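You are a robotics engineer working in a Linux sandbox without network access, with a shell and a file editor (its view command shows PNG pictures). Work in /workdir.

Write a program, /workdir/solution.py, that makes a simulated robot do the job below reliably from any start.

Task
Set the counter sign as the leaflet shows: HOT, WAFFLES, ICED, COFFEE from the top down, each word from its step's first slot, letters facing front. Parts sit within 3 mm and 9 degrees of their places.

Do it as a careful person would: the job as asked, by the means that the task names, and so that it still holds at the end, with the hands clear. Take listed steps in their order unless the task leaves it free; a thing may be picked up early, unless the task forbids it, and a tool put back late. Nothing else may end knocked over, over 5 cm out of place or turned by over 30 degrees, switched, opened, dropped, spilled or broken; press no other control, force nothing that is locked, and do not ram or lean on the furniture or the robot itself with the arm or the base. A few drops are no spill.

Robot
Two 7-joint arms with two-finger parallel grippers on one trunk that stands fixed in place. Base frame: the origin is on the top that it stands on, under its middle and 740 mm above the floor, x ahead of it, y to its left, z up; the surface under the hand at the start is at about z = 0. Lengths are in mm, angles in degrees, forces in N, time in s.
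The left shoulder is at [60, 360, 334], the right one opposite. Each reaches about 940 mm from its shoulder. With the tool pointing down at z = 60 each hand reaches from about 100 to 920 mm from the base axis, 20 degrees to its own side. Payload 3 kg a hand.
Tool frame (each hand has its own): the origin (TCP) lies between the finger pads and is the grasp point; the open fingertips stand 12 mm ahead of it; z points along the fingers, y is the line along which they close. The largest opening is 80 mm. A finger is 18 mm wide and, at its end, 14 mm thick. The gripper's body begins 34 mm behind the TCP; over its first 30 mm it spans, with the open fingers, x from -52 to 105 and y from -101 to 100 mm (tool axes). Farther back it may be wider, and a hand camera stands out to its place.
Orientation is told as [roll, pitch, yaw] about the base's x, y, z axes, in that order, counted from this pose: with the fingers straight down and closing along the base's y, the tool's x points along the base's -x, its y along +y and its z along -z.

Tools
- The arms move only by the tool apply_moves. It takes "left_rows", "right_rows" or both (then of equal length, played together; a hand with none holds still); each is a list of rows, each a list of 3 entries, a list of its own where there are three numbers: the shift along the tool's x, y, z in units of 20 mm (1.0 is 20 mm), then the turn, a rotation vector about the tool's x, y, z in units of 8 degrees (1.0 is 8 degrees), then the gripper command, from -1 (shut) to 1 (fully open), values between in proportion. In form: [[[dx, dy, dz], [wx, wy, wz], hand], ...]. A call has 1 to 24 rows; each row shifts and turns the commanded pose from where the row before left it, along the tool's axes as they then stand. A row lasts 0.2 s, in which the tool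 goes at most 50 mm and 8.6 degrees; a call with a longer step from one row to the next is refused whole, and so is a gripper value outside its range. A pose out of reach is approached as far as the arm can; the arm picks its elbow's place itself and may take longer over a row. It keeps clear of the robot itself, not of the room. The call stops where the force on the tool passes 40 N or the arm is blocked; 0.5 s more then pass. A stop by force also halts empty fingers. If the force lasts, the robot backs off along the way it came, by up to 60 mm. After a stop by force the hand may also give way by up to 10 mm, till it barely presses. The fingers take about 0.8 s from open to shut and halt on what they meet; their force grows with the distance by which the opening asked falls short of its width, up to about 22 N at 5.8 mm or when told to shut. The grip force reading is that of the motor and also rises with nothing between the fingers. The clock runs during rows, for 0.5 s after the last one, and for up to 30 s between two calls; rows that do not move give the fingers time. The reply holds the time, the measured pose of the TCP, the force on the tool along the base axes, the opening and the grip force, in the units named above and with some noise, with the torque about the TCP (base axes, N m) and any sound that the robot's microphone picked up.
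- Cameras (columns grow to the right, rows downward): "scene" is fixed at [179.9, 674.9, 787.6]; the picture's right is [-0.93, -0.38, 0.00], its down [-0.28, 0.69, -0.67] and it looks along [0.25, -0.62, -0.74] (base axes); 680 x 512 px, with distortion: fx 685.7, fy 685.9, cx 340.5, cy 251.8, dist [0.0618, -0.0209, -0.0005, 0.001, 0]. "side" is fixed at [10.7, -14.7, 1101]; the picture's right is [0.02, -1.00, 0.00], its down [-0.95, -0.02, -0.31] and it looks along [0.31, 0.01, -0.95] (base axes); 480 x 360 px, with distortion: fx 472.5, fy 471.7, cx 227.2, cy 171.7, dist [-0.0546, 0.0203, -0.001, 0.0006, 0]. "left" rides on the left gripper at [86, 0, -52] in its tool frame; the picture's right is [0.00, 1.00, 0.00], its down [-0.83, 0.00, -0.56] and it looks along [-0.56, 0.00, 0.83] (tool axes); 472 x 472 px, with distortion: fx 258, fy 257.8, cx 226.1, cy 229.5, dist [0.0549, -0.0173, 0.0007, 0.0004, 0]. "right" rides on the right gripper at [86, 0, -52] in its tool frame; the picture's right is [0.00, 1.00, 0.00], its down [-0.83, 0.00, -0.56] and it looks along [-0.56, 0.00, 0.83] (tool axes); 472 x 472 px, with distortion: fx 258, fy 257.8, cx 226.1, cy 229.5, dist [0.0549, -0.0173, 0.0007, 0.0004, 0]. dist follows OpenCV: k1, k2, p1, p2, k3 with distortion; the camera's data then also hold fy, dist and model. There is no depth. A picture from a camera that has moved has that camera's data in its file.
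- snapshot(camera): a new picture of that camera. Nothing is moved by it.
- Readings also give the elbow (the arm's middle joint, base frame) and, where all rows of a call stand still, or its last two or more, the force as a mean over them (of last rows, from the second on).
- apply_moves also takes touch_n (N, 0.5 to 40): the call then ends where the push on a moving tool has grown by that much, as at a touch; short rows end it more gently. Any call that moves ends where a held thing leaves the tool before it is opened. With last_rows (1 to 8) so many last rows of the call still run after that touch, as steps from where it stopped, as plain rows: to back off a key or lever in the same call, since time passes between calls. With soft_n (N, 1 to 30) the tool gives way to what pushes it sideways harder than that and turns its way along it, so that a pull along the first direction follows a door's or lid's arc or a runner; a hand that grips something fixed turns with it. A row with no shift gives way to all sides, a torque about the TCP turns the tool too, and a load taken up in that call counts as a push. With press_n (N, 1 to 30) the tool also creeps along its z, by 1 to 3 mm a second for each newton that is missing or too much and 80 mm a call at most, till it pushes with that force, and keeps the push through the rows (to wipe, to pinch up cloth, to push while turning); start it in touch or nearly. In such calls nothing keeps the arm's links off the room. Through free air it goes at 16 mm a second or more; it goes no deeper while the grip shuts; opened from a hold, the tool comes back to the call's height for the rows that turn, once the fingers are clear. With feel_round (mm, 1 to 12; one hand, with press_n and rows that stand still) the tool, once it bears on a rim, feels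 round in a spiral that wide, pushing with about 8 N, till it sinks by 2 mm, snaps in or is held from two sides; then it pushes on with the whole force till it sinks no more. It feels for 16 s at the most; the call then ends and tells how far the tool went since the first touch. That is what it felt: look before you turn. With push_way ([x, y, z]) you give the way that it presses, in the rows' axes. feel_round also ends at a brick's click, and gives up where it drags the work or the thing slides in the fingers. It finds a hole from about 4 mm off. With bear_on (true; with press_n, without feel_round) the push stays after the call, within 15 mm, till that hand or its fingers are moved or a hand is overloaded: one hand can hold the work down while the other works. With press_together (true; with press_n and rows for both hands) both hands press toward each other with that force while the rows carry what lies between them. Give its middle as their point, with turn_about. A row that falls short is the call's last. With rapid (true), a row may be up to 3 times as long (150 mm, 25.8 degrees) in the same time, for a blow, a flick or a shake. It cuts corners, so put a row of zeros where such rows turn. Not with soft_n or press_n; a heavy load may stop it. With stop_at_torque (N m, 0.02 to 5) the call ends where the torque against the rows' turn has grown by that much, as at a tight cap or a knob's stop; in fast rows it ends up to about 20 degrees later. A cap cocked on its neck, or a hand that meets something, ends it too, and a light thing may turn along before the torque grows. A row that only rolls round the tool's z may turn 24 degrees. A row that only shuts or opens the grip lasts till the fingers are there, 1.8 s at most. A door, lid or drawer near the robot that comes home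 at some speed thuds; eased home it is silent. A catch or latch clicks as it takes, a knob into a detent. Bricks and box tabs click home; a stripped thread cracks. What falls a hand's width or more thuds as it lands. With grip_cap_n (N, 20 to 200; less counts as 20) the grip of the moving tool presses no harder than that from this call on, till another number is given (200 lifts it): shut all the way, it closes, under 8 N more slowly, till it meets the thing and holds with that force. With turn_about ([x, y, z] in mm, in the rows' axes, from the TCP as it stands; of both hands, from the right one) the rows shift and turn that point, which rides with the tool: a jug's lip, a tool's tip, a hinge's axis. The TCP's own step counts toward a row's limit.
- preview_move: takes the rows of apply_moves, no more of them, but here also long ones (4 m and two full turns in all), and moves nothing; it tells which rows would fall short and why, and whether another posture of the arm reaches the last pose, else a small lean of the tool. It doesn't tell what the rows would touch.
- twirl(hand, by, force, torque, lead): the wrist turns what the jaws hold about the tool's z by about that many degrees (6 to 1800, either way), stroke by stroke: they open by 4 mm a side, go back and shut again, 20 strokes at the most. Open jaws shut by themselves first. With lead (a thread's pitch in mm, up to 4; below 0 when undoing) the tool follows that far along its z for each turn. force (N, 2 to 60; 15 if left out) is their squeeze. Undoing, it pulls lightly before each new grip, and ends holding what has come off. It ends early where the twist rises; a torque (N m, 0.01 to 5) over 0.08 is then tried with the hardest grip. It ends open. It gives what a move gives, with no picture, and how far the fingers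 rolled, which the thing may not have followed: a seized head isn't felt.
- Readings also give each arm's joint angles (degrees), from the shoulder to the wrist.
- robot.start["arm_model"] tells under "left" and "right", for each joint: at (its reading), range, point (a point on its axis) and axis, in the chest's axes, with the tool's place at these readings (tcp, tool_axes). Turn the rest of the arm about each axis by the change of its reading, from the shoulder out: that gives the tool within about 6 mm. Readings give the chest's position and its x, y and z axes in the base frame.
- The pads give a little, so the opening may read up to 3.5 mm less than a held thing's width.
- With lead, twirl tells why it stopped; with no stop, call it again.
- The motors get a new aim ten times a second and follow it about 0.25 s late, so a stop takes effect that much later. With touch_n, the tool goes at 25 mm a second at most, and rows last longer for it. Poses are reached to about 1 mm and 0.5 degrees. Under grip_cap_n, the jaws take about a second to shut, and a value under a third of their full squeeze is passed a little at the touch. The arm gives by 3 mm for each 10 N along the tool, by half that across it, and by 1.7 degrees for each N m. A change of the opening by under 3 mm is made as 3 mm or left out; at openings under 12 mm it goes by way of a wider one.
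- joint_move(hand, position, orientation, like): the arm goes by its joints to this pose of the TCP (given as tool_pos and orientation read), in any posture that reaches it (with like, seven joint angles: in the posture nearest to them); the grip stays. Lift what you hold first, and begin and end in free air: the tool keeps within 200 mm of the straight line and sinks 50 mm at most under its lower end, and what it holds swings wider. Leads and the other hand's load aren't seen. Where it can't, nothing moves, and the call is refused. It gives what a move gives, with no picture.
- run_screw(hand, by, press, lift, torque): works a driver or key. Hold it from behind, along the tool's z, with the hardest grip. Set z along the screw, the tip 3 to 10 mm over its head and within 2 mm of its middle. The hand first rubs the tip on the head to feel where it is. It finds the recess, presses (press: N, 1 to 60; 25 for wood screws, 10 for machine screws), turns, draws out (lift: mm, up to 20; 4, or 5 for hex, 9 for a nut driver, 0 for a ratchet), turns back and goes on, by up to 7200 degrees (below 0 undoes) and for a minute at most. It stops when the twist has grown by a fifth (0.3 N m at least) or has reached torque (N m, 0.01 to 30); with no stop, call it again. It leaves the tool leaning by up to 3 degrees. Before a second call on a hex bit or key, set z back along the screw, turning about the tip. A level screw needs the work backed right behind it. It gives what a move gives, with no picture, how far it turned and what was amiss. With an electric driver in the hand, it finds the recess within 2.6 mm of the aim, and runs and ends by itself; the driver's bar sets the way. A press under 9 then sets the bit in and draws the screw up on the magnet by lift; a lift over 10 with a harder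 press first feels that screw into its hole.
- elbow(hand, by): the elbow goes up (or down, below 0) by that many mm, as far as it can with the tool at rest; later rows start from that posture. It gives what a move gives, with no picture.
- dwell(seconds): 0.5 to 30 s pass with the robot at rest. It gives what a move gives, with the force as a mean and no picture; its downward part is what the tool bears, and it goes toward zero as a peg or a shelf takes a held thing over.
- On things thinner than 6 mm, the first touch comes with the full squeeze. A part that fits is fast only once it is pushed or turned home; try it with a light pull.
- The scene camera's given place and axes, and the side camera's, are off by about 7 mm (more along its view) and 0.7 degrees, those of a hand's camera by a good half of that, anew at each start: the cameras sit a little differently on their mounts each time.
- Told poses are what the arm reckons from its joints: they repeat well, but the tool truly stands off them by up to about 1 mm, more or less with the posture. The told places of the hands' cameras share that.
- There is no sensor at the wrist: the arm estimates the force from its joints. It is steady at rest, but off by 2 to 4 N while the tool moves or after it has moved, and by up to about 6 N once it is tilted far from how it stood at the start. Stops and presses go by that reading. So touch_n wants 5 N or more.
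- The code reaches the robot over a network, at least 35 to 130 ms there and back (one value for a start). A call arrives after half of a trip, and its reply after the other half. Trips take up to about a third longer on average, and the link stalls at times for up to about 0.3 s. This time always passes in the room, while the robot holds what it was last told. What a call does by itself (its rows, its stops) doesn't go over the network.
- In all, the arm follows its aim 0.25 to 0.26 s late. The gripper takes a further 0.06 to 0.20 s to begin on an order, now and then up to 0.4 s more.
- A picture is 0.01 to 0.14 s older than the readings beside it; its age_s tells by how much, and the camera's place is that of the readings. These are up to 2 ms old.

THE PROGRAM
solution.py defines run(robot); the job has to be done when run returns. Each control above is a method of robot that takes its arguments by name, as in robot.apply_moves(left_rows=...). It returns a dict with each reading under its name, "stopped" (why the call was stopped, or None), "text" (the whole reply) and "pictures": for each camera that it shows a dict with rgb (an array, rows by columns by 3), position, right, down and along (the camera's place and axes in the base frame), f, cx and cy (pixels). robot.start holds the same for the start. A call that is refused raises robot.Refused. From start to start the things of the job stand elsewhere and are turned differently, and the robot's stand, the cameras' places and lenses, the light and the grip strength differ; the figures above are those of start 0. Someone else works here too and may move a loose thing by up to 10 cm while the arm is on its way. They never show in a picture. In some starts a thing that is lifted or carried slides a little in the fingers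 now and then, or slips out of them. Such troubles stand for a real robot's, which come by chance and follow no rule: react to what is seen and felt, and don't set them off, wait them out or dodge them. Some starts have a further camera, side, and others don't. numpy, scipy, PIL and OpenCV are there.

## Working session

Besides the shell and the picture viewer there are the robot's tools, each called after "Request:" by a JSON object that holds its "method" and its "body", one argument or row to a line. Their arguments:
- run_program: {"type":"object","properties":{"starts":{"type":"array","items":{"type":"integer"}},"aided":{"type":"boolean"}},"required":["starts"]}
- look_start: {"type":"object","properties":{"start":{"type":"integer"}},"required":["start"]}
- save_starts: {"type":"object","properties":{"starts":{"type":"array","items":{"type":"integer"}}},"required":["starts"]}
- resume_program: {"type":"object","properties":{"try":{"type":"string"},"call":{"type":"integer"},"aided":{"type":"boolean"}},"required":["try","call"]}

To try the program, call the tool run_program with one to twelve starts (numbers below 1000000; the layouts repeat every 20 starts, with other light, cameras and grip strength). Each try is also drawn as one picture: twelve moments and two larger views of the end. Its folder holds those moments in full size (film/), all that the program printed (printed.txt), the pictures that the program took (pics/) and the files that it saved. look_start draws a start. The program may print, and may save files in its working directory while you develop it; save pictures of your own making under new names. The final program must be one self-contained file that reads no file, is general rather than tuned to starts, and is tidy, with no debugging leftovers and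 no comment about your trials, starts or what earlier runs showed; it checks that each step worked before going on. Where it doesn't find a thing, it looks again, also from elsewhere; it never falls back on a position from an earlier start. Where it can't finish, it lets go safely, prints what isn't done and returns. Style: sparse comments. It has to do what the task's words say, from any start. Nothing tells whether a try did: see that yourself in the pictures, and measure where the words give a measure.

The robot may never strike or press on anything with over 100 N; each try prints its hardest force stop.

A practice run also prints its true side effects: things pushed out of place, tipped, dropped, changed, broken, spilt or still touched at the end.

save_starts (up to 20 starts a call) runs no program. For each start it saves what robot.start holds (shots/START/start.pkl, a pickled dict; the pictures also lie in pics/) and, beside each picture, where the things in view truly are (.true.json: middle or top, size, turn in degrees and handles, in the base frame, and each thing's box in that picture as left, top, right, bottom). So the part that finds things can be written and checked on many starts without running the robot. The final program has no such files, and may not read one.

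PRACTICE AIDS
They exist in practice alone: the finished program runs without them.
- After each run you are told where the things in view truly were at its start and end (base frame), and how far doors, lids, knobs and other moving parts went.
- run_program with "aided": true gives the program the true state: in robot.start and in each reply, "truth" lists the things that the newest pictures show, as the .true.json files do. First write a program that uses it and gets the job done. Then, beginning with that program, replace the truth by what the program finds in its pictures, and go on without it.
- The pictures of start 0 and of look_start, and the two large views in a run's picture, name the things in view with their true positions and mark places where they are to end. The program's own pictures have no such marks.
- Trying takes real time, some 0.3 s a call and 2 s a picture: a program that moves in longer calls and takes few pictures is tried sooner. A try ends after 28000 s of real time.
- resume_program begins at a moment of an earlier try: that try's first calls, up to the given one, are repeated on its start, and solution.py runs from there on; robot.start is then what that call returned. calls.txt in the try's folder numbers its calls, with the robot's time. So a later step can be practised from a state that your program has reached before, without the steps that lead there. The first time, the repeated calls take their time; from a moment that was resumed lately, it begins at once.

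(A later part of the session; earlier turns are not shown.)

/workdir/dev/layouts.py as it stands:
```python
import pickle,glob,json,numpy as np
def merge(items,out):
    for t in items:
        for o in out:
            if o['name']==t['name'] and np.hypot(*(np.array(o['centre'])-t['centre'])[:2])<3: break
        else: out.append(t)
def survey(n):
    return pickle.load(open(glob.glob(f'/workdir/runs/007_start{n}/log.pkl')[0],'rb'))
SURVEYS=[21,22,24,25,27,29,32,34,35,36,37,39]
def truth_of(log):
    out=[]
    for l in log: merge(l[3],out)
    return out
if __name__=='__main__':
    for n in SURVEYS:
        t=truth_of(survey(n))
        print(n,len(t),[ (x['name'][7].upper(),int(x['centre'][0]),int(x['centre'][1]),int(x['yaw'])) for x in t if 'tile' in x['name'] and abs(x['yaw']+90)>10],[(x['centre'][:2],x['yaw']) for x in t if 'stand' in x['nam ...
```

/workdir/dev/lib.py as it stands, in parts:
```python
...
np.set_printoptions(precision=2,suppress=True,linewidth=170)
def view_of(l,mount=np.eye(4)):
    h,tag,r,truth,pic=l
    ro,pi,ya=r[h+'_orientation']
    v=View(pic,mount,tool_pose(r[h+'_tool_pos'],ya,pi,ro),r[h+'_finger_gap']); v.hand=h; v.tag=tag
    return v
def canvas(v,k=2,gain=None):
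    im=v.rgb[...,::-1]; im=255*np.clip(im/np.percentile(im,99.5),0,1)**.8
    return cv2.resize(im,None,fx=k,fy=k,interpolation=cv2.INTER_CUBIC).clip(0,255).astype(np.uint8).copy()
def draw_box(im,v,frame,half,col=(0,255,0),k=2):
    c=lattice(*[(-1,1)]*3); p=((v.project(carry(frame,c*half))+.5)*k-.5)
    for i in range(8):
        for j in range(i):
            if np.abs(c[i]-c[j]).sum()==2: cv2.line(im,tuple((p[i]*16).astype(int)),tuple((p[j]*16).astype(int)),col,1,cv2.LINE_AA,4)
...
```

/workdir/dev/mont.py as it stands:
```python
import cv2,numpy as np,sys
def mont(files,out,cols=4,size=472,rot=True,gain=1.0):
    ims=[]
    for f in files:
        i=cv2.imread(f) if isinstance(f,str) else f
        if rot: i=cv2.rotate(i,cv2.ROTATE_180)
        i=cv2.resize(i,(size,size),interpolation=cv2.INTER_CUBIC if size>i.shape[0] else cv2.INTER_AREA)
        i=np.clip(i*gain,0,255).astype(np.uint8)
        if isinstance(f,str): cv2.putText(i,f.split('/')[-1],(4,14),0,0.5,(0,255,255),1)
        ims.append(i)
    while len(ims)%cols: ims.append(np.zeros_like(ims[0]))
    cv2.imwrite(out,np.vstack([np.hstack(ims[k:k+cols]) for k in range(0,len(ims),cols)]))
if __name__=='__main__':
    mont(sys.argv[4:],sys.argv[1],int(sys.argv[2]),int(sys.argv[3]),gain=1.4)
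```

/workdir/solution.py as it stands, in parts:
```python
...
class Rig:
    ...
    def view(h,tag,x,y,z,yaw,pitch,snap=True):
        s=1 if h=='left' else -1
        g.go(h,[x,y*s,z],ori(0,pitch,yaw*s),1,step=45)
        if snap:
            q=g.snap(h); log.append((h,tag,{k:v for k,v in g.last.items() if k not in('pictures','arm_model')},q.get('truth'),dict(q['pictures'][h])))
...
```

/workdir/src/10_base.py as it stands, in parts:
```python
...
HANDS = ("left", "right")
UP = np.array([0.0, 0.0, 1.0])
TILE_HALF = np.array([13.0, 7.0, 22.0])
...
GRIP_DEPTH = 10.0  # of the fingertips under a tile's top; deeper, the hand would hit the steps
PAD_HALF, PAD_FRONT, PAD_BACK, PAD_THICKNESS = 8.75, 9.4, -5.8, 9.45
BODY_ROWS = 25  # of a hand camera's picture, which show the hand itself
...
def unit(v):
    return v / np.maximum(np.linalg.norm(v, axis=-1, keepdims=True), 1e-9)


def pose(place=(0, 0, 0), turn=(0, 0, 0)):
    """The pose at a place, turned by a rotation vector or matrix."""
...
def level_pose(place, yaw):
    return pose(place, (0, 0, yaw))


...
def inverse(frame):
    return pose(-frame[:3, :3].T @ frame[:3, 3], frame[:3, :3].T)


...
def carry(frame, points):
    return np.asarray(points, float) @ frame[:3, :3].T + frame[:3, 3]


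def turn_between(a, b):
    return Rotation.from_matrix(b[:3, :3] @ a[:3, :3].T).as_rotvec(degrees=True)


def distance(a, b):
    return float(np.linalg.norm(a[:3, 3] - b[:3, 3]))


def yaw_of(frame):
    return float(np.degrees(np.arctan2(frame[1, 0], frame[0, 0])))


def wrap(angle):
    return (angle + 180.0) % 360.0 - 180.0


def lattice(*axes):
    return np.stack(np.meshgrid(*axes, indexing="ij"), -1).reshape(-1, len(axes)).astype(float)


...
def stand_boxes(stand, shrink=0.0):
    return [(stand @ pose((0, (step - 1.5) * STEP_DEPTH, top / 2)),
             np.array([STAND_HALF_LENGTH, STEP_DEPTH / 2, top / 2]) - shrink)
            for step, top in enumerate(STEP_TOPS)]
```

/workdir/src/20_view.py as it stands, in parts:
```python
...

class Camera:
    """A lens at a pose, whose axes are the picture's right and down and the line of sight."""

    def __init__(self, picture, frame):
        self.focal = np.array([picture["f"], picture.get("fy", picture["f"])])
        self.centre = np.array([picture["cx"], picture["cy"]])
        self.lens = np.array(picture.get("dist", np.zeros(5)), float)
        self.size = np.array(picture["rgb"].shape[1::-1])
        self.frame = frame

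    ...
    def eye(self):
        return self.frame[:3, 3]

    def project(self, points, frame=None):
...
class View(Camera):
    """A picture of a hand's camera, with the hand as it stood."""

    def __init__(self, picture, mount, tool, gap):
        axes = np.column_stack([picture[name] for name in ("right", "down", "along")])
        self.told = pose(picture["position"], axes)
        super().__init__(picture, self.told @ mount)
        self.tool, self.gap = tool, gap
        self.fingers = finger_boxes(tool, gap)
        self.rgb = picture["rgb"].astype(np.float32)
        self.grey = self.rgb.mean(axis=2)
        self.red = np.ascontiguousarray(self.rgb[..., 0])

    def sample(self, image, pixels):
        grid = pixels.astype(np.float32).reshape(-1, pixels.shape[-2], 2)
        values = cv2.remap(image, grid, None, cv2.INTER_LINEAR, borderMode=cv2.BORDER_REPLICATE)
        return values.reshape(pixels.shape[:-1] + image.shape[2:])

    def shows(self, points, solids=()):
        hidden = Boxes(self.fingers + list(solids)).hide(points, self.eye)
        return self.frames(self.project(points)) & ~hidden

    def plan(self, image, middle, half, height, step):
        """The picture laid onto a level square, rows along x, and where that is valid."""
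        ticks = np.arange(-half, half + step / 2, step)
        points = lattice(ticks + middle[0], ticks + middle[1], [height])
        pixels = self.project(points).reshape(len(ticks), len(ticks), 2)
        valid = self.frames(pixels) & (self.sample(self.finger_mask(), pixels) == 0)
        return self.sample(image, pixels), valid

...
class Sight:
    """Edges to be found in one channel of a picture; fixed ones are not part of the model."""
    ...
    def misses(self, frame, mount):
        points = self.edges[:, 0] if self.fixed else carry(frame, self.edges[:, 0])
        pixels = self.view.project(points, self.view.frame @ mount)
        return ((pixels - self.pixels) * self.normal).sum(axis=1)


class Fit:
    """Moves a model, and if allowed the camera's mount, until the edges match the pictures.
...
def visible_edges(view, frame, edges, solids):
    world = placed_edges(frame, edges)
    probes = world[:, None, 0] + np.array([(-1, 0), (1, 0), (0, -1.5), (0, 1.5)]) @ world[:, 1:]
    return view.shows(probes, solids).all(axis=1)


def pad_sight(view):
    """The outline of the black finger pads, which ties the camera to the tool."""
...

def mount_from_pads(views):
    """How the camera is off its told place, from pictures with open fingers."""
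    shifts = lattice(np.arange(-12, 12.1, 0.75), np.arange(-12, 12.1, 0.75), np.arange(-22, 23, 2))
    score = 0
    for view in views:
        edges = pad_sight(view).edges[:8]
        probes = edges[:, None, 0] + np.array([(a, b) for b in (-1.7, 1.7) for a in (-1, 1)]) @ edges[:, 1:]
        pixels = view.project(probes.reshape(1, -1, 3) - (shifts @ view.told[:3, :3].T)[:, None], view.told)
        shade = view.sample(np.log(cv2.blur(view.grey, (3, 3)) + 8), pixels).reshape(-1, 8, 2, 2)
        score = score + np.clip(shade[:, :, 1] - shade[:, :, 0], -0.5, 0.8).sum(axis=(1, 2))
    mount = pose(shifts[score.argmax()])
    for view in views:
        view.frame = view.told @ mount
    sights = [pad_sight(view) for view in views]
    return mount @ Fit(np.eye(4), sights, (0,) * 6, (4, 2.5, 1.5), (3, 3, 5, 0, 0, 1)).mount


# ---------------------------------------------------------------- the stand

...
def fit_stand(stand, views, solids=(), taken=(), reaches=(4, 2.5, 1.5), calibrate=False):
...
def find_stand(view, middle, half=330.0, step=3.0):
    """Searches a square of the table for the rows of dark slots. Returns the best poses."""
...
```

```bash
cd /workdir/dev; python3 - <<'E'
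from lib import *
RM=Rotation.from_euler('xyz',[-34.2,0,90],degrees=True).as_matrix()
for n in (37,21):
  for l in survey(n):
    v=view_of(l); R=v.told[:3,:3]@RM.T
    print(l[0],l[1],v.told[:3,3]-v.tool[:3,3]-R@[86.3,0,-52.1],turn_between(v.tool,pose(turn=R)))
A=[];b=[]
keys=[(n,h) for n in SURVEYS for h in HANDS]
for n in SURVEYS:
  for l in survey(n):
    v=view_of(l); R=v.told[:3,:3]@RM.T; row=np.zeros((3,3+3*len(keys))); row[:,:3]=R; k=keys.index((n,l[0])); row[:,3+3*k:6+3*k]=np.eye(3)
    A.append(row);b.append(v.told[:3,3]-v.tool[:3,3])
A=np.vstack(A);b=np.concatenate(b);x=np.linalg.lstsq(A,b,rcond=None)[0];print(x[:3],np.std(A@x-b));print(x[3:].reshape(-1,6))
E
```

```text
left a [-0.52 -0.11 -0.64] [0.04 0.04 0.01]
left b [-0.45  0.01 -0.64] [0.02 0.05 0.05]
left c [-0.44 -0.21 -0.8 ] [-0.05  0.06  0.13]
right a [-1.25  1.53  1.21] [0.07 0.09 0.05]
right b [-1.37  1.49  1.02] [ 0.04 -0.    0.  ]
right c [-1.4   1.39  1.18] [ 0.02  0.09 -0.04]
left d [-0.4   0.45 -0.81] [-0.03  0.03  0.02]
left e [-0.38 -0.1  -0.63] [-0.04  0.08  0.05]
left f [-0.35 -0.25 -0.48] [0.01 0.07 0.07]
left g [-0.78 -0.25 -0.34] [-0.1   0.04 -0.01]
right d [-1.32  1.52  1.27] [-0.02  0.04  0.02]
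right e [-1.19  1.45  1.01] [-0.02  0.04 -0.01]
right f [-1.28  1.4   1.22] [ 0.02  0.11 -0.08]
right g [-1.08  1.52  0.91] [ 0.06  0.19 -0.02]
left a [ 0.02 -0.32 -0.65] [-0.08 -0.05  0.02]
left b [-0.15 -0.31 -0.51] [-0.04 -0.09  0.06]
left c [ 0.17 -0.37 -0.56] [-0.12  0.09 -0.02]
right a [-1.48 -0.37  1.13] [-0.23 -0.03 -0.02]
right b [-1.55 -0.26  1.34] [-0.11 -0.1  -0.12]
right c [-1.8  -0.68  1.02] [-0.03 -0.03  0.  ]
left d [ 0.15 -0.77 -0.74] [-0.14 -0.11  0.04]
left e [ 0.45 -0.68 -0.57] [-0.16 -0.08  0.05]
left f [ 0.04 -0.53 -0.57] [-0.12 -0.01  0.11]
left g [ 0.21 -0.18 -0.2 ] [-0.15 -0.08 -0.05]
right d [-1.69 -0.38  1.06] [-0.11 -0.1   0.  ]
right e [-1.41 -0.81  0.86] [-0.03 -0.1  -0.02]
right f [-1.38 -0.2   0.75] [-0.07 -0.   -0.07]
right g [-1.53 -0.57  1.16] [ 0.01 -0.09  0.03]
[ 86.5   0.  -52.1] 0.23735056152885142
[[ 0.19 -0.56 -0.59 -1.47 -0.36  0.99]
 [-0.16 -0.19 -0.49 -1.13  0.5   0.7 ]
 [-0.13  0.03 -0.41  0.58  0.38  0.38]
 [ 0.31 -0.23 -0.58 -0.17 -1.62  0.74]
 [-0.1   0.73 -1.07  0.63 -1.47  0.93]
 [ 0.33  0.18 -0.56  1.65 -0.67  0.97]
 [ 0.51 -0.24 -0.54 -0.21 -1.64  1.06]
 [-0.07 -0.19 -1.12  0.08  1.26  0.61]
 [ 0.23  0.28 -0.75  1.3  -1.13  0.97]
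 [-0.02 -0.51 -0.48 -1.42  0.48  0.96]
 [-0.41 -0.17 -0.67 -1.2   1.57  1.06]
 [-0.21 -0.21 -0.55 -0.93  1.25  0.79]]
```

```bash
cd /workdir; python3 - <<'E'
s=open('src/20_view.py').read()
s=s.replace('''    def __init__(self, picture, mount, tool, gap):
        axes = np.column_stack([picture[name] for name in ("right", "down", "along")])
        self.told = pose(picture["position"], axes)
        super().__init__(picture, self.told @ mount)
''','''    def __init__(self, picture, tool, gap, mount):
        super().__init__(picture, tool @ mount)
''')
s=s.replace('''class Camera:
''','''def told_frame(picture):
    axes = np.column_stack([picture[name] for name in ("right", "down", "along")])
    return pose(picture["position"], axes)


class Camera:
''')
a=s.index('def mount_from_pads'); b=s.index('# ---------------------------------------------------------------- the stand')
s=s[:a]+'''def mount_from_pads(view):
    """The camera's true pose on the hand, from a picture with open fingers."""
    shifts = lattice(np.arange(-12, 12.1, 0.75), np.arange(-12, 12.1, 0.75), np.arange(-22, 23, 2))
    sight = pad_sight(view)
    probes = sight.edges[:8, None, 0] + lattice((-1.7, 1.7), (-1, 1))[:, ::-1] @ sight.edges[:8, 1:]
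    pixels = view.project(probes.reshape(1, -1, 3) - (shifts @ view.frame[:3, :3].T)[:, None])
    shade = view.sample(np.log(cv2.blur(view.grey, (3, 3)) + 8), pixels).reshape(-1, 8, 2, 2)
    score = np.clip(shade[:, :, 1] - shade[:, :, 0], -0.5, 0.8).sum(axis=(1, 2))
    view.frame = view.frame @ pose(shifts[score.argmax()])
    fit = Fit(np.eye(4), [sight], (0,) * 6, (4, 2.5, 1.5), (3, 3, 5, 0, 0, 1))
    view.frame = view.frame @ fit.mount
    return inverse(view.tool) @ view.frame, fit.share


'''+s[b:]
open('src/20_view.py','w').write(s)
s=open('dev/lib.py').read()
a=s.index('def view_of'); b=s.index('def canvas')
s=s[:a]+'''NOM=pose((86.5,0,-52.1),Rotation.from_euler('xyz',[-34.2,0,90],degrees=True).as_matrix())
def view_of(l,mount=NOM):
    h,tag,r,truth,pic=l
    tool=pose(r[h+'_tool_pos'],told_frame(pic)[:3,:3]@NOM[:3,:3].T)
    v=View(pic,tool,r[h+'_finger_gap'],mount); v.hand=h; v.tag=tag
    return v
'''+s[b:]
open('dev/lib.py','w').write(s)
E
cd dev; cat > t_stand.py <<'E'
from lib import *
res={};R=[];E=[]
for n in SURVEYS:
    log=survey(n); st=[t for t in truth_of(log) if 'stand' in t['name']][0]
    for h in HANDS:
        t=time.time()
        ms=[mount_from_pads(view_of(l)) for l in log if l[0]==h]
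        t=time.time()-t
        m=ms[3][0]
        vs=[view_of(l,m) for l in log if l[0]==h and l[1] in 'def']
        r=find_stand(vs[0],(350,0))[0]
        f=fit_stand(r[1],vs,reaches=(6,4,2.5,1.5),calibrate=True)
        f2=fit_stand(r[1],vs,reaches=(6,4,2.5,1.5))
        mm=m@f.mount
        pm=np.mean([s.misses(f.frame,f.mount)[:8] for s in f.sights[3:]],0); R.append(pm)
        print(n,h,'%.0f'%r[0],'worst single %.1f %.2f'%(max(np.linalg.norm((x[0]-m)[:3,3]) for x in ms),min(x[1] for x in ms)),f.frame[:3,3]-[*st['centre'][:2],0],'%.1f'%wrap(yaw_of(f.frame)-st['yaw']),'mount',f.step[6:],'share %.2f %.2f'%(f.share,f2.share))
        res[n,h]=(f.frame,mm);E.append(np.r_[f.frame[:3,3]-[*st['centre'][:2],0],f.step[6:],(mm-NOM)[:3,3]])
print(np.median(R,0));print(np.mean(E,0),np.std(E,0),sep='\n')
pickle.dump(res,open('/workdir/dev/calib.pkl','wb'))
E
python3 t_stand.py
```

```text
21 left 22 worst single 0.1 1.00 [ 0.44  0.01 -0.32] -0.0 mount [-0.23 -0.37  0.16 -0.25  0.09 -0.09] share 1.00 0.82
21 right 20 worst single 0.4 0.88 [-0.66 -0.06  0.18] 0.2 mount [-0.28  0.06 -0.04  0.04  0.12 -0.05] share 1.00 1.00
22 left 21 worst single 0.1 0.88 [-0.32  0.54 -0.45] -0.4 mount [-0.1   0.04 -0.09  0.03  0.05 -0.04] share 0.99 1.00
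22 right 22 worst single 0.1 1.00 [-0.26  0.41  0.28] -0.5 mount [-0.97  0.15 -0.07  0.1   0.45 -0.17] share 1.00 0.63
24 left 22 worst single 1.2 0.88 [-0.   -0.41  0.06] -0.0 mount [-0.26  0.12 -0.09  0.07  0.12 -0.04] share 0.99 1.00
24 right 21 worst single 0.1 0.88 [-0.32 -0.3   0.12] -0.1 mount [-1.02  0.15 -0.1   0.1   0.43 -0.24] share 0.99 0.76
25 left 22 worst single 0.1 0.88 [ 0.01 -0.26  0.29] -0.1 mount [-0.62  0.11 -0.04  0.07  0.28 -0.12] share 1.00 0.84
25 right 22 worst single 0.1 1.00 [-0.64 -0.09 -0.22] -0.3 mount [-0.41 -0.68  0.38 -0.48  0.15 -0.15] share 1.00 0.60
27 left 22 worst single 0.2 0.75 [0.19 0.52 0.02] 0.1 mount [ 0.22 -0.58  0.21 -0.36 -0.06  0.09] share 1.00 0.78
27 right 22 worst single 0.1 1.00 [-0.16  1.04  0.2 ] 0.3 mount [-0.98 -0.16  0.08 -0.11  0.44 -0.15] share 1.00 0.73
29 left 21 worst single 0.2 0.88 [ 0.51 -0.28  0.39] 0.5 mount [-0.3   0.02 -0.07  0.01  0.16 -0.  ] share 0.99 0.98
29 right 22 worst single 0.1 0.88 [-0.6   0.13  0.18] 0.4 mount [-0.64 -0.82  0.33 -0.47  0.26 -0.13] share 1.00 0.68
32 left 22 worst single 0.2 0.88 [-0.35  0.21 -0.66] 0.0 mount [-0.28 -0.88  0.35 -0.55  0.13 -0.07] share 0.99 0.54
32 right 21 worst single 0.1 1.00 [-0.02 -0.26 -0.2 ] -0.2 mount [ 0.05 -0.15  0.04 -0.11 -0.01  0.05] share 1.00 0.99
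34 left 22 worst single 0.2 0.75 [ 0.08  0.44 -0.03] 0.3 mount [ 0.01 -0.66  0.25 -0.37  0.02  0.02] share 1.00 0.75
34 right 21 worst single 0.4 0.88 [0.06 0.03 0.14] 0.3 mount [-0.62 -0.78  0.38 -0.49  0.27 -0.1 ] share 1.00 0.60
35 left 21 worst single 0.2 0.88 [0.1  0.47 0.25] 0.0 mount [-0.92 -0.59  0.15 -0.33  0.41 -0.2 ] share 0.99 0.67
35 right 22 worst single 0.1 0.88 [ 0.15 -0.66 -0.53] 0.1 mount [-0.27  0.62 -0.34  0.38  0.12 -0.03] share 1.00 0.67
36 left 22 worst single 0.1 1.00 [-0.48  0.23 -0.28] 0.3 mount [ 0.36  0.16 -0.08  0.09 -0.13  0.11] share 1.00 1.00
36 right 22 worst single 0.2 0.88 [-0.11  0.36  0.03] 0.1 mount [ 1.28 -0.07  0.02 -0.05 -0.53  0.24] share 1.00 0.77
37 left 22 worst single 0.2 1.00 [ 0.45 -0.69  0.73] 0.1 mount [ 0.89  0.33 -0.2   0.17 -0.42  0.07] share 1.00 0.68
37 right 22 worst single 0.1 0.88 [0.11 0.35 0.09] 0.0 mount [ 0.19 -0.18  0.08 -0.11 -0.06  0.06] share 1.00 0.99
39 left 22 worst single 0.2 1.00 [ 0.26 -0.68  0.4 ] 0.0 mount [-0.74 -0.64  0.31 -0.38  0.3  -0.16] share 1.00 0.65
39 right 20 worst single 0.1 0.88 [0.46 0.06 0.03] -0.1 mount [ 0.22  0.01 -0.02  0.   -0.1   0.04] share 1.00 1.00
[ 0.23  0.19  0.   -0.07  0.21  0.08  0.01 -0.09]
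[-0.05  0.04  0.03 -0.23 -0.2   0.07 -0.12  0.1  -0.04 -0.51  0.54 -0.19]
[0.34 0.43 0.32 0.56 0.4  0.19 0.25 0.24 0.11 3.12 1.92 4.68]
```

```bash
cd /workdir; sed -i 's/8.75, 9.4, -5.8, 9.45/8.75, 9.3, -5.7, 9.45/' src/10_base.py; cat > src/30_tiles.py <<'E'


# ---------------------------------------------------------------- finding tiles

def tile_edges():
    """The twelve edges of a tile in pieces, and the normals of the two faces that meet in each."""
    axes = np.diag(TILE_HALF)
    edges, faces = [], []
    for k in range(3):
        pieces = int(TILE_HALF[k] // 5.2) + 1
        for a, b in itertools.product((-axes[k - 1], axes[k - 1]), (-axes[k - 2], axes[k - 2])):
            for part in (np.arange(pieces) + 0.5) / pieces * 1.7 - 0.85:
                edges.append((a + b + part * axes[k], axes[k] * 0.85 / pieces, np.zeros(3)))
                faces.append((unit(a), unit(b)))
    return np.array(edges), np.array(faces)


TILE_EDGES, TILE_FACES = tile_edges()


def tile_sight(view, frame, solids, lit_top=True):
    """The edges of a tile that this view should show; lit_top takes its top for the brightest."""
    eye = carry(inverse(frame), view.eye)
    facing = (TILE_FACES * unit(eye - TILE_EDGES[:, :1])).sum(axis=2)
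    upward = TILE_FACES @ frame[2, :3]
    rows, first = np.arange(len(facing)), facing.argmax(axis=1)
    of_top = upward.max(axis=1) > 0.8
    first = np.where(of_top, upward.argmax(axis=1), first)
    edges = TILE_EDGES.copy()
    edges[:, 2] = -TILE_FACES[rows, 1 - first]
    plain = (facing.max(axis=1) > 0.25) & (of_top | (np.abs(facing).min(axis=1) > 0.06))
    keep = plain & visible_edges(view, frame, edges, solids)
    if lit_top:
        keep &= of_top
    return Sight(view, view.grey, edges[keep], signed=lit_top)


def find_tops(view, middle, half, height, sides=(26, 14), least=0.06):
    """Places and yaws of bright rectangles of that size which lie level at that height."""
    image, valid = view.plan(np.log(view.grey + 8), middle, half, height, 1.0)
    image, size = image.T.copy(), len(image)
    best, yaws = np.full(image.shape, -1, np.float32), np.zeros(image.shape)
    for yaw in np.arange(0.0, 180.0, 7.5):
        turn = cv2.getRotationMatrix2D(((size - 1) / 2,) * 2, yaw, 1)
        turned = cv2.warpAffine(image, turn, (size, size))
        contrasts = []
        for axis, length, width in ((0, sides[0], sides[1]), (1, sides[1], sides[0])):
            band = cv2.blur(turned, (length - 3, 3)[::1 - 2 * axis])
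            contrasts += [np.roll(band, side * (width // 2 - 2), axis)
                          - np.roll(band, side * (width // 2 + 2), axis) for side in (-1, 1)]
        score = np.min(contrasts, axis=0) + 0.1 * np.minimum(np.mean(contrasts, axis=0), 0.6)
        score = cv2.warpAffine(score, turn, (size, size), flags=cv2.WARP_INVERSE_MAP)
        yaws[score > best] = yaw
        best = np.maximum(best, score)
    best *= cv2.erode(valid.T.astype(np.uint8), np.ones((13, 13)))
    rows, columns = np.nonzero((best > least) & (best == cv2.dilate(best, np.ones((17, 17)))))
    order = np.argsort(-best[rows, columns])
    return [(np.array([middle[0] - half + c, middle[1] - half + r, height]), yaws[r, c], best[r, c])
            for r, c in zip(rows[order], columns[order])]
E
cd dev; cat > t_tops.py <<'E'
from lib import *
cal=pickle.load(open('calib.pkl','rb'))
ims=[]
for n in SURVEYS:
    log=survey(n); tr=[t for t in truth_of(log) if 'tile' in t['name']]
    for h,s in zip(HANDS,(1,-1)):
        st,m=cal[n,h]
        vs=[view_of(l,m) for l in log if l[0]==h and l[1] in 'abc']
        v=vs[0]
        t=time.time(); c=find_tops(v,(370,280*s),280,48.); t=time.time()-t
        out=[]
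        im=canvas(v,1)
        for p,yaw,sc in c:
            f0=level_pose(p-UP*22,yaw)
            f=Fit(f0,[tile_sight(u,f0,stand_boxes(st)) for u in vs],(5,5,3,0,0,8),(4,2.5,1.5))
            d=[np.r_[f.frame[:3,3]-t_['centre'],wrap(2*(yaw_of(f.frame)-t_['yaw']))/2] for t_ in tr if np.linalg.norm(f.frame[:2,3]-t_['centre'][:2])<5]
            out.append('%.2f/%.2f%s'%(sc,f.share,'' if not d else '*' if np.abs(d[0][:3]).max()<1 and abs(d[0][3])<1.5 else str(d[0])))
            draw_box(im,v,f.frame,TILE_HALF,(0,255,0) if f.share>.8 else (0,0,255),1)
        print(n,h,len(c),'%.1fs'%t,' '.join(out[:16])); ims.append(im)
mont(ims[:12],'../view/a.png',4,472)
E
python3 t_tops.py
```

```text
21 left 170 0.5s 0.76/1.00* 0.70/1.00* 0.68/1.00 0.63/1.00* 0.62/1.00* 0.60/1.00* 0.60/1.00 0.59/1.00[ 0.12 -0.32  1.19  0.17] 0.57/1.00 0.56/1.00* 0.40/0.00 0.33/0.00 0.27/0.00 0.25/0.00 0.19/0.00 0.18/0.00
21 right 181 0.5s 0.61/1.00* 0.60/1.00* 0.60/1.00* 0.60/1.00* 0.58/1.00* 0.57/1.00* 0.57/1.00* 0.56/1.00 0.53/1.00 0.50/1.00* 0.48/0.00 0.45/0.32 0.45/0.27 0.40/0.00 0.36/0.50 0.35/0.39
22 left 123 0.5s 0.69/1.00* 0.66/1.00* 0.65/1.00 0.65/1.00 0.63/1.00* 0.62/1.00* 0.60/1.00* 0.56/1.00[1.06 1.23 1.05 0.28] 0.56/1.00 0.54/1.00[-0.09  1.57  0.29 -0.22] 0.43/0.30 0.43/0.30 0.43/0.30 0.43/0.30 0.41/0.20 0.41/0.30
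22 right 206 0.4s 0.66/1.00* 0.65/1.00* 0.63/1.00* 0.61/1.00* 0.61/1.00* 0.60/1.00 0.60/1.00 0.60/1.00* 0.59/1.00* 0.58/1.00* 0.58/1.00 0.43/0.67 0.43/0.00 0.38/0.00 0.38/0.00 0.33/0.00
24 left 157 0.4s 0.80/1.00* 0.71/1.00* 0.71/1.00* 0.68/1.00* 0.64/1.00 0.60/1.00* 0.58/1.00 0.57/1.00* 0.57/1.00* 0.56/1.00[-0.52 -0.65 -1.64  0.4 ] 0.56/1.00 0.48/0.29 0.48/0.29 0.47/0.24 0.46/0.24 0.45/0.00
24 right 161 0.4s 0.82/0.45 0.78/0.40 0.73/0.25 0.73/0.30 0.70/1.00* 0.70/0.30 0.66/1.00* 0.65/1.00* 0.65/0.40 0.63/0.35 0.63/1.00* 0.63/0.25 0.63/0.30 0.62/1.00* 0.61/1.00[-0.97  0.56 -2.59  0.25] 0.60/1.00*
25 left 114 0.4s 0.78/1.00* 0.71/1.00 0.69/1.00* 0.63/1.00* 0.62/1.00 0.62/1.00 0.61/1.00 0.61/1.00* 0.60/1.00* 0.57/1.00* 0.51/1.00* 0.39/0.00 0.29/0.40 0.19/0.31 0.19/0.31 0.14/0.00
25 right 222 0.4s 0.74/1.00* 0.72/1.00* 0.69/1.00* 0.68/1.00[-0.65 -0.16 -1.48 -0.21] 0.67/1.00[-0.56  0.11 -1.42 -0.2 ] 0.67/1.00 0.65/1.00* 0.64/1.00* 0.63/1.00 0.58/0.97* 0.48/0.30 0.48/0.25 0.42/0.00 0.42/0.00 0.41/0.45 0.41/0.40
27 left 109 0.3s 0.63/1.00[-0.49  0.73  1.37 -0.52] 0.54/0.88 0.53/1.00[-0.68  1.15  1.99  0.88] 0.52/0.97 0.52/1.00[-0.21  1.28  2.14  0.7 ] 0.50/1.00* 0.50/1.00 0.49/1.00[0.84 1.81 1.48 0.12] 0.48/1.00* 0.47/1.00[0.3  0.37 1.74 0.15] 0.44/0.20 0.43/0.20 0.43/0.30 0.42/0.14 0.42/0.29 0.42/0.10
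27 right 204 0.3s 0.66/1.00* 0.66/1.00* 0.65/1.00[ 1.72  0.41 -1.69  0.44] 0.64/1.00[ 1.23  0.71 -1.49  0.14] 0.63/1.00 0.62/1.00* 0.62/1.00[ 0.85  0.98 -1.02 -0.16] 0.61/1.00* 0.60/1.00 0.58/1.00[ 0.92 -0.11 -1.52  0.33] 0.57/0.67 0.41/0.00 0.38/0.00 0.37/0.40 0.33/0.43 0.32/0.00
29 left 125 0.3s 0.63/1.00 0.62/1.00[1.09 0.97 1.87 0.15] 0.62/1.00[ 0.81 -0.31  1.05 -0.06] 0.55/0.97[1.02 1.16 1.69 0.43] 0.55/1.00[ 1.37 -0.02  1.08 -0.19] 0.54/1.00 0.54/1.00 0.53/0.89[ 0.94  0.06 -1.09 -0.23] 0.53/1.00[0.35 0.19 1.77 0.97] 0.51/1.00[ 1.55  0.75  1.82 -0.53] 0.43/0.20 0.43/0.20 0.43/0.10 0.43/0.30 0.43/0.30 0.43/0.25
29 right 228 0.3s 0.71/1.00 0.67/1.00* 0.67/1.00[ 2.34  2.33  4.66 -0.01] 0.64/1.00[ 0.72  0.65 -1.33  0.04] 0.63/1.00[ 1.91  1.22  3.59 -0.3 ] 0.62/0.90* 0.62/1.00* 0.60/0.93[-0.19  1.06  1.02  0.9 ] 0.57/0.82 0.57/0.87[ 0.6   1.87  3.55 -0.05] 0.38/0.00 0.36/0.54 0.36/0.29 0.36/0.31 0.33/0.27 0.33/0.00
32 left 156 0.3s 0.75/1.00* 0.71/1.00* 0.70/1.00* 0.67/1.00* 0.62/1.00* 0.62/1.00* 0.62/1.00* 0.62/1.00 0.59/1.00 0.57/1.00 0.55/1.00[ 0.37 -0.64 -1.01  0.59] 0.43/0.27 0.29/0.00 0.27/0.00 0.26/0.00 0.25/0.00
32 right 172 0.3s 0.64/1.00* 0.63/1.00[ 1.18 -0.09  0.18  0.45] 0.61/1.00* 0.60/1.00* 0.58/1.00[ 1.4  -0.6   1.22  0.27] 0.58/1.00* 0.57/1.00* 0.57/1.00* 0.54/1.00 0.54/1.00 0.53/1.00 0.46/0.50 0.45/0.00 0.44/0.40 0.43/0.55 0.43/0.00
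34 left 117 0.4s 0.61/1.00* 0.57/1.00* 0.57/1.00 0.56/0.95* 0.55/1.00* 0.55/1.00 0.54/1.00* 0.51/1.00 0.50/1.00* 0.49/1.00* 0.49/1.00* 0.46/0.10 0.45/0.31 0.45/0.25 0.44/0.10 0.44/0.15
34 right 221 0.3s 0.77/0.75 0.71/1.00 0.69/1.00* 0.69/1.00 0.69/1.00* 0.67/1.00* 0.67/1.00* 0.66/1.00* 0.57/1.00[ 0.1   0.15 -1.08  0.02] 0.55/1.00* 0.54/1.00[ 0.08  0.2  -1.04 -0.64] 0.46/0.00 0.45/0.00 0.44/1.00 0.43/0.50 0.41/0.00
35 left 125 0.3s 0.69/1.00[-0.12  0.6   1.57  0.77] 0.66/1.00[-0.47  0.01  1.53  0.41] 0.65/1.00[-0.35  0.15  1.14  0.11] 0.62/1.00 0.61/0.92* 0.61/1.00 0.60/1.00* 0.60/1.00* 0.60/1.00* 0.58/1.00[ 0.83  0.71  1.27 -0.13] 0.58/1.00 0.47/0.30 0.46/0.20 0.46/0.10 0.45/0.20 0.45/0.20
35 right 245 0.3s 0.76/1.00 0.69/1.00[-0.91 -1.18 -0.44 -0.25] 0.67/0.97* 0.66/1.00[-0.26 -1.19 -0.49 -0.17] 0.64/1.00[-0.31 -1.11 -0.19  0.01] 0.63/1.00[-0.71 -1.26 -0.76 -0.12] 0.58/1.00* 0.54/1.00[-0.65 -1.21  0.03 -0.5 ] 0.53/1.00[-1.37 -1.44 -0.3  -0.02] 0.51/1.00 0.41/0.30 0.41/0.30 0.39/0.50 0.36/0.00 0.36/0.42 0.35/0.00
36 left 104 0.4s 0.62/1.00 0.61/1.00[ 0.29  0.8   1.76 -0.03] 0.54/1.00[ 1.41 -0.79  1.81  0.41] 0.52/1.00[0.43 1.23 1.68 0.27] 0.52/1.00 0.52/1.00 0.51/1.00[ 0.29 -0.54  1.59  0.43] 0.51/1.00[0.11 0.34 1.65 0.18] 0.49/1.00[0.47 0.63 1.25 0.07] 0.47/1.00[1.88 0.07 1.83 0.22] 0.44/0.25 0.44/0.10 0.43/0.10 0.43/0.20 0.42/0.10 0.41/0.20
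36 right 208 0.3s 0.64/1.00 0.61/1.00* 0.60/1.00* 0.59/1.00[ 0.46  0.39  1.18 -0.08] 0.57/1.00[1.26 0.96 2.41 0.03] 0.57/0.57 0.57/1.00[0.67 0.57 1.54 0.08] 0.54/1.00 0.54/1.00* 0.52/1.00* 0.48/1.00* 0.42/0.00 0.40/0.00 0.37/0.00 0.37/0.00 0.36/0.80
37 left 135 0.3s 0.62/1.00 0.62/1.00* 0.61/1.00* 0.61/1.00[ 0.01 -1.26 -0.06  0.17] 0.58/1.00 0.56/1.00[ 1.   -0.71  0.39  0.02] 0.54/1.00* 0.54/1.00* 0.53/1.00[-0.05 -1.09 -0.31 -0.37] 0.51/1.00 0.42/0.30 0.42/0.25 0.42/0.20 0.41/0.20 0.40/0.29 0.40/0.18
37 right 193 0.3s 0.77/1.00* 0.73/1.00* 0.69/1.00[-0.29  0.68 -1.33 -0.47] 0.67/1.00[-0.44  0.38 -1.58  0.32] 0.66/1.00[-0.24  0.99 -1.12  0.26] 0.64/1.00 0.63/1.00* 0.62/1.00[ 0.23  1.31 -1.08  0.03] 0.61/1.00[ 0.42  1.06 -1.06 -0.26] 0.60/1.00 0.52/0.50 0.52/0.43 0.47/0.57 0.47/0.57 0.39/0.00 0.39/0.00
39 left 166 0.3s 0.70/1.00[1.17 0.04 0.93 0.27] 0.70/1.00* 0.65/1.00* 0.61/1.00* 0.60/1.00[ 1.39 -0.33  0.72  0.19] 0.58/1.00 0.56/1.00 0.56/1.00* 0.55/1.00[ 1.05 -0.3   0.36  0.03] 0.48/1.00 0.33/0.00 0.32/0.00 0.28/0.00 0.25/0.00 0.24/0.00 0.22/0.40
39 right 164 0.3s 0.62/1.00[-0.56 -0.64  2.26 -0.38] 0.60/1.00[ 0.97 -0.3   1.7   0.1 ] 0.60/1.00[ 0.31 -0.2   1.42 -0.05] 0.59/1.00[ 0.94 -0.59  1.78  0.06] 0.58/1.00[ 0.4  -1.42  2.34  0.11] 0.58/1.00* 0.53/1.00 0.51/1.00[-0.59 -1.65  3.01 -0.96] 0.50/1.00 0.49/0.00 0.48/1.00[-0.17 -1.02  2.53 -0.16] 0.43/0.00 0.35/0.45 0.35/0.21 0.34/0.45 0.34/0.55
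```

View /workdir/view/a.png

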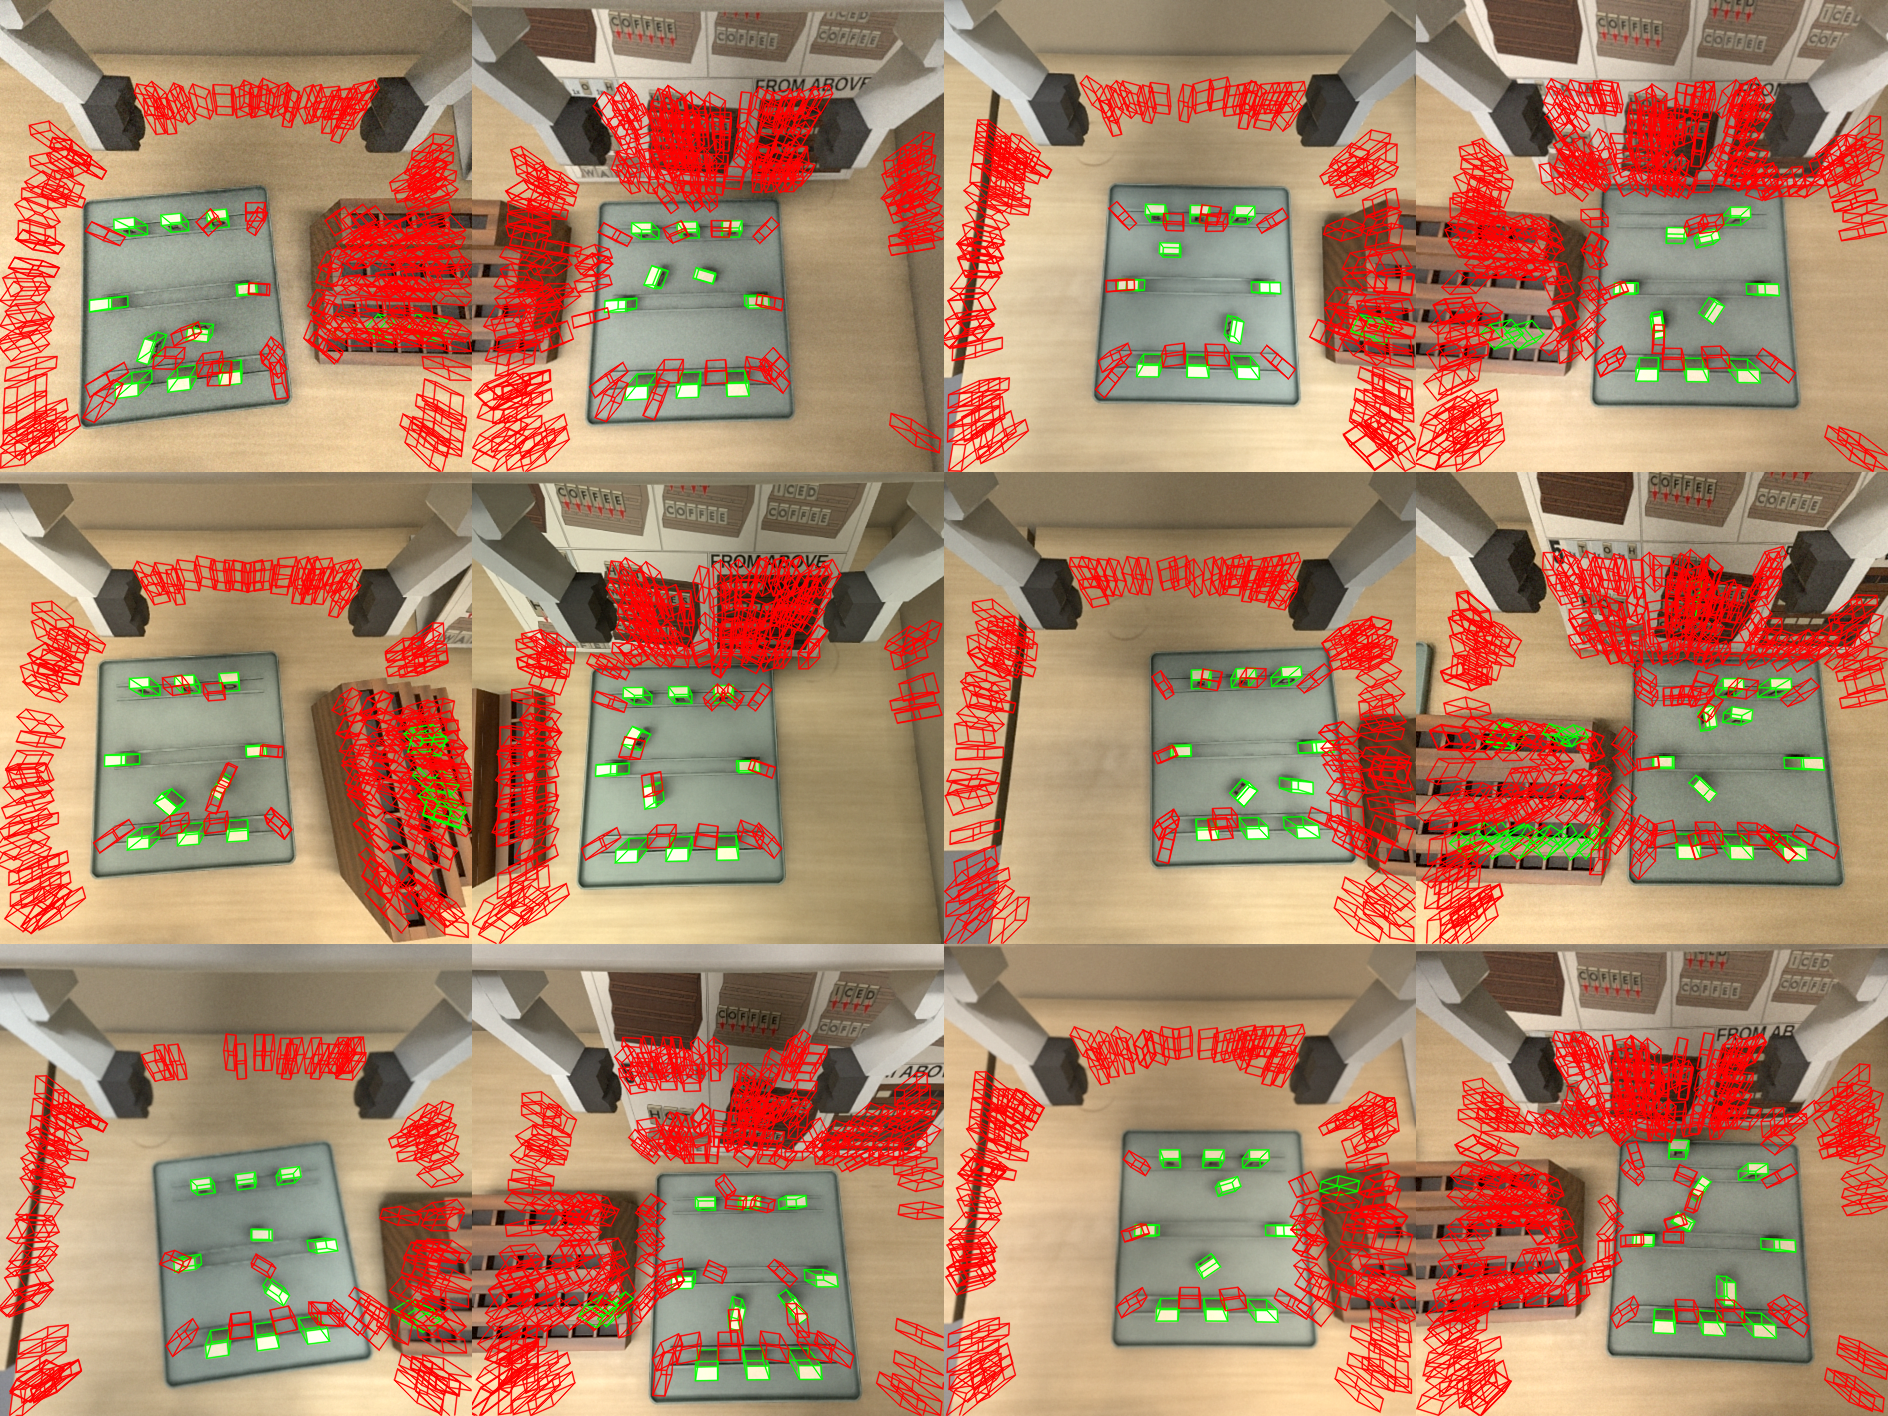

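```bash
cd /workdir; python3 - <<'E'
s=open('src/30_tiles.py').read()
s=s.replace("turned = cv2.warpAffine(image, turn, (size, size))","turned = cv2.warpAffine(image, turn, (size, size), borderMode=cv2.BORDER_REPLICATE)")
open('src/30_tiles.py','w').write(s)
E
cd dev; cat > t_glyph.py <<'E'
from lib import *
cal=pickle.load(open('calib.pkl','rb'))
data=[];alltiles={}
for n in SURVEYS:
    log=survey(n); tr=[t for t in truth_of(log) if 'tile' in t['name']]
    tiles=[]
    for h,s in zip(HANDS,(1,-1)):
        st,m=cal[n,h]
        vs=[view_of(l,m) for l in log if l[0]==h and l[1] in 'abc']
        for p,yaw,sc in find_tops(vs[0],(370,280*s),280,48.,least=.2):
            if not vs[0].shows(p,stand_boxes(st)): continue
            f0=level_pose(p-UP*22,yaw)
            f=Fit(f0,[tile_sight(u,f0,stand_boxes(st)) for u in vs],(5,5,.1,0,0,8),(4,2.5,1.5))
            if f.share>.7 and f.count>=8 and all(distance(f.frame,t)>12 for t,_ in tiles):
                lab=[t for t in tr if np.linalg.norm(f.frame[:2,3]-t['centre'][:2])<5]
                fr=f.frame
                if lab and abs(wrap(yaw_of(fr)-lab[0]['yaw']))>90: fr=fr@pose(turn=(0,0,180))
                tiles.append((fr,lab[0]['name'][7].upper() if lab else '?'))
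    print(n,len(tiles),''.join(sorted(t[1] for t in tiles)))
    alltiles[n]=tiles
    for l in log:
        v=view_of(l,cal[n,l[0]][1])
        for i,(fr,lab) in enumerate(tiles):
            others=stand_boxes(st)+[(t,TILE_HALF) for j,(t,_) in enumerate(tiles) if j!=i]
            for flip in ((0,) if lab!='?' else (0,180)):
                f1=fr@pose(turn=(0,0,flip))
                e=carry(inverse(f1),v.eye)+(0,7,0)
                q=-unit(e)[1]*(258/np.linalg.norm(e))**2
                if q<.3 or -unit(e)[1]<.3: continue
                if not v.shows(carry(f1,lattice((-12,12),[-7],(-20,0,20))),others).all(): continue
                f=Fit(f1,[tile_sight(v,f1,others)],(2,2,.1,0,0,.5),(2.5,1.5))
                g=lattice(np.arange(24,-24.1,-.25),np.arange(-15,15.1,.25))
                P=carry(f.frame,np.c_[g[:,1],np.full(len(g),-7.),g[:,0]])
                im=v.sample(v.grey,v.project(P).reshape(193,121,2))
                data.append((n,i,lab,q,im/np.percentile(im[10:-10,10:-10],85),fr[:2,3]))
pickle.dump(data,open('/tmp/faces.pkl','wb'));pickle.dump(alltiles,open('tiles.pkl','wb'))
ims=[]
for L in sorted(set(d[2] for d in data)-{'?'}):
    ds=[d for d in data if d[2]==L]
    ims.append(np.average([d[4] for d in ds],0,[d[3]**2 for d in ds])); print(L,len(ds),end='; ')
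un=sorted([d for d in data if d[2]=='?' and d[4][30:130,25:95].std()>.2],key=lambda d:-d[3])[:48]
while len(ims)%12: ims.append(ims[0]*0)
ims+=[d[4] for d in un]
while len(ims)%12: ims.append(ims[0]*0)
cv2.imwrite('../view/a.png',np.vstack([np.hstack(ims[k:k+12]) for k in range(0,len(ims),12)])*200)
E
python3 t_glyph.py
```

```text
21 20 ?????ACCDEEEFFFFILOW
22 20 ?????ACCDEEEFFFFILOW
24 20 ?????ACCDEEEFFFFILOW
25 20 ?????ACCDEEEFFFFILOW
27 20 ?????ACCDEEEFFFFILOW
29 18 ?????ACCDEEFFFFLOW
32 20 ?????ACCDEEEFFFFILOW
34 22 ???????ACCDEEEFFFFILOW
35 20 ?????ACCDEEEFFFFILOW
36 22 ???????ACCDEEEFFFFILOW
37 20 ?????ACCDEEEFFFFILOW
39 20 ?????ACCDEEEFFFFILOW
A 4; C 19; D 6; E 11; F 13; L 12; O 2; W 4; [ WARN:0@30.834] global loadsave.cpp:1063 imwrite_ Unsupported depth image for selected encoder is fallbacked to CV_8U.
```

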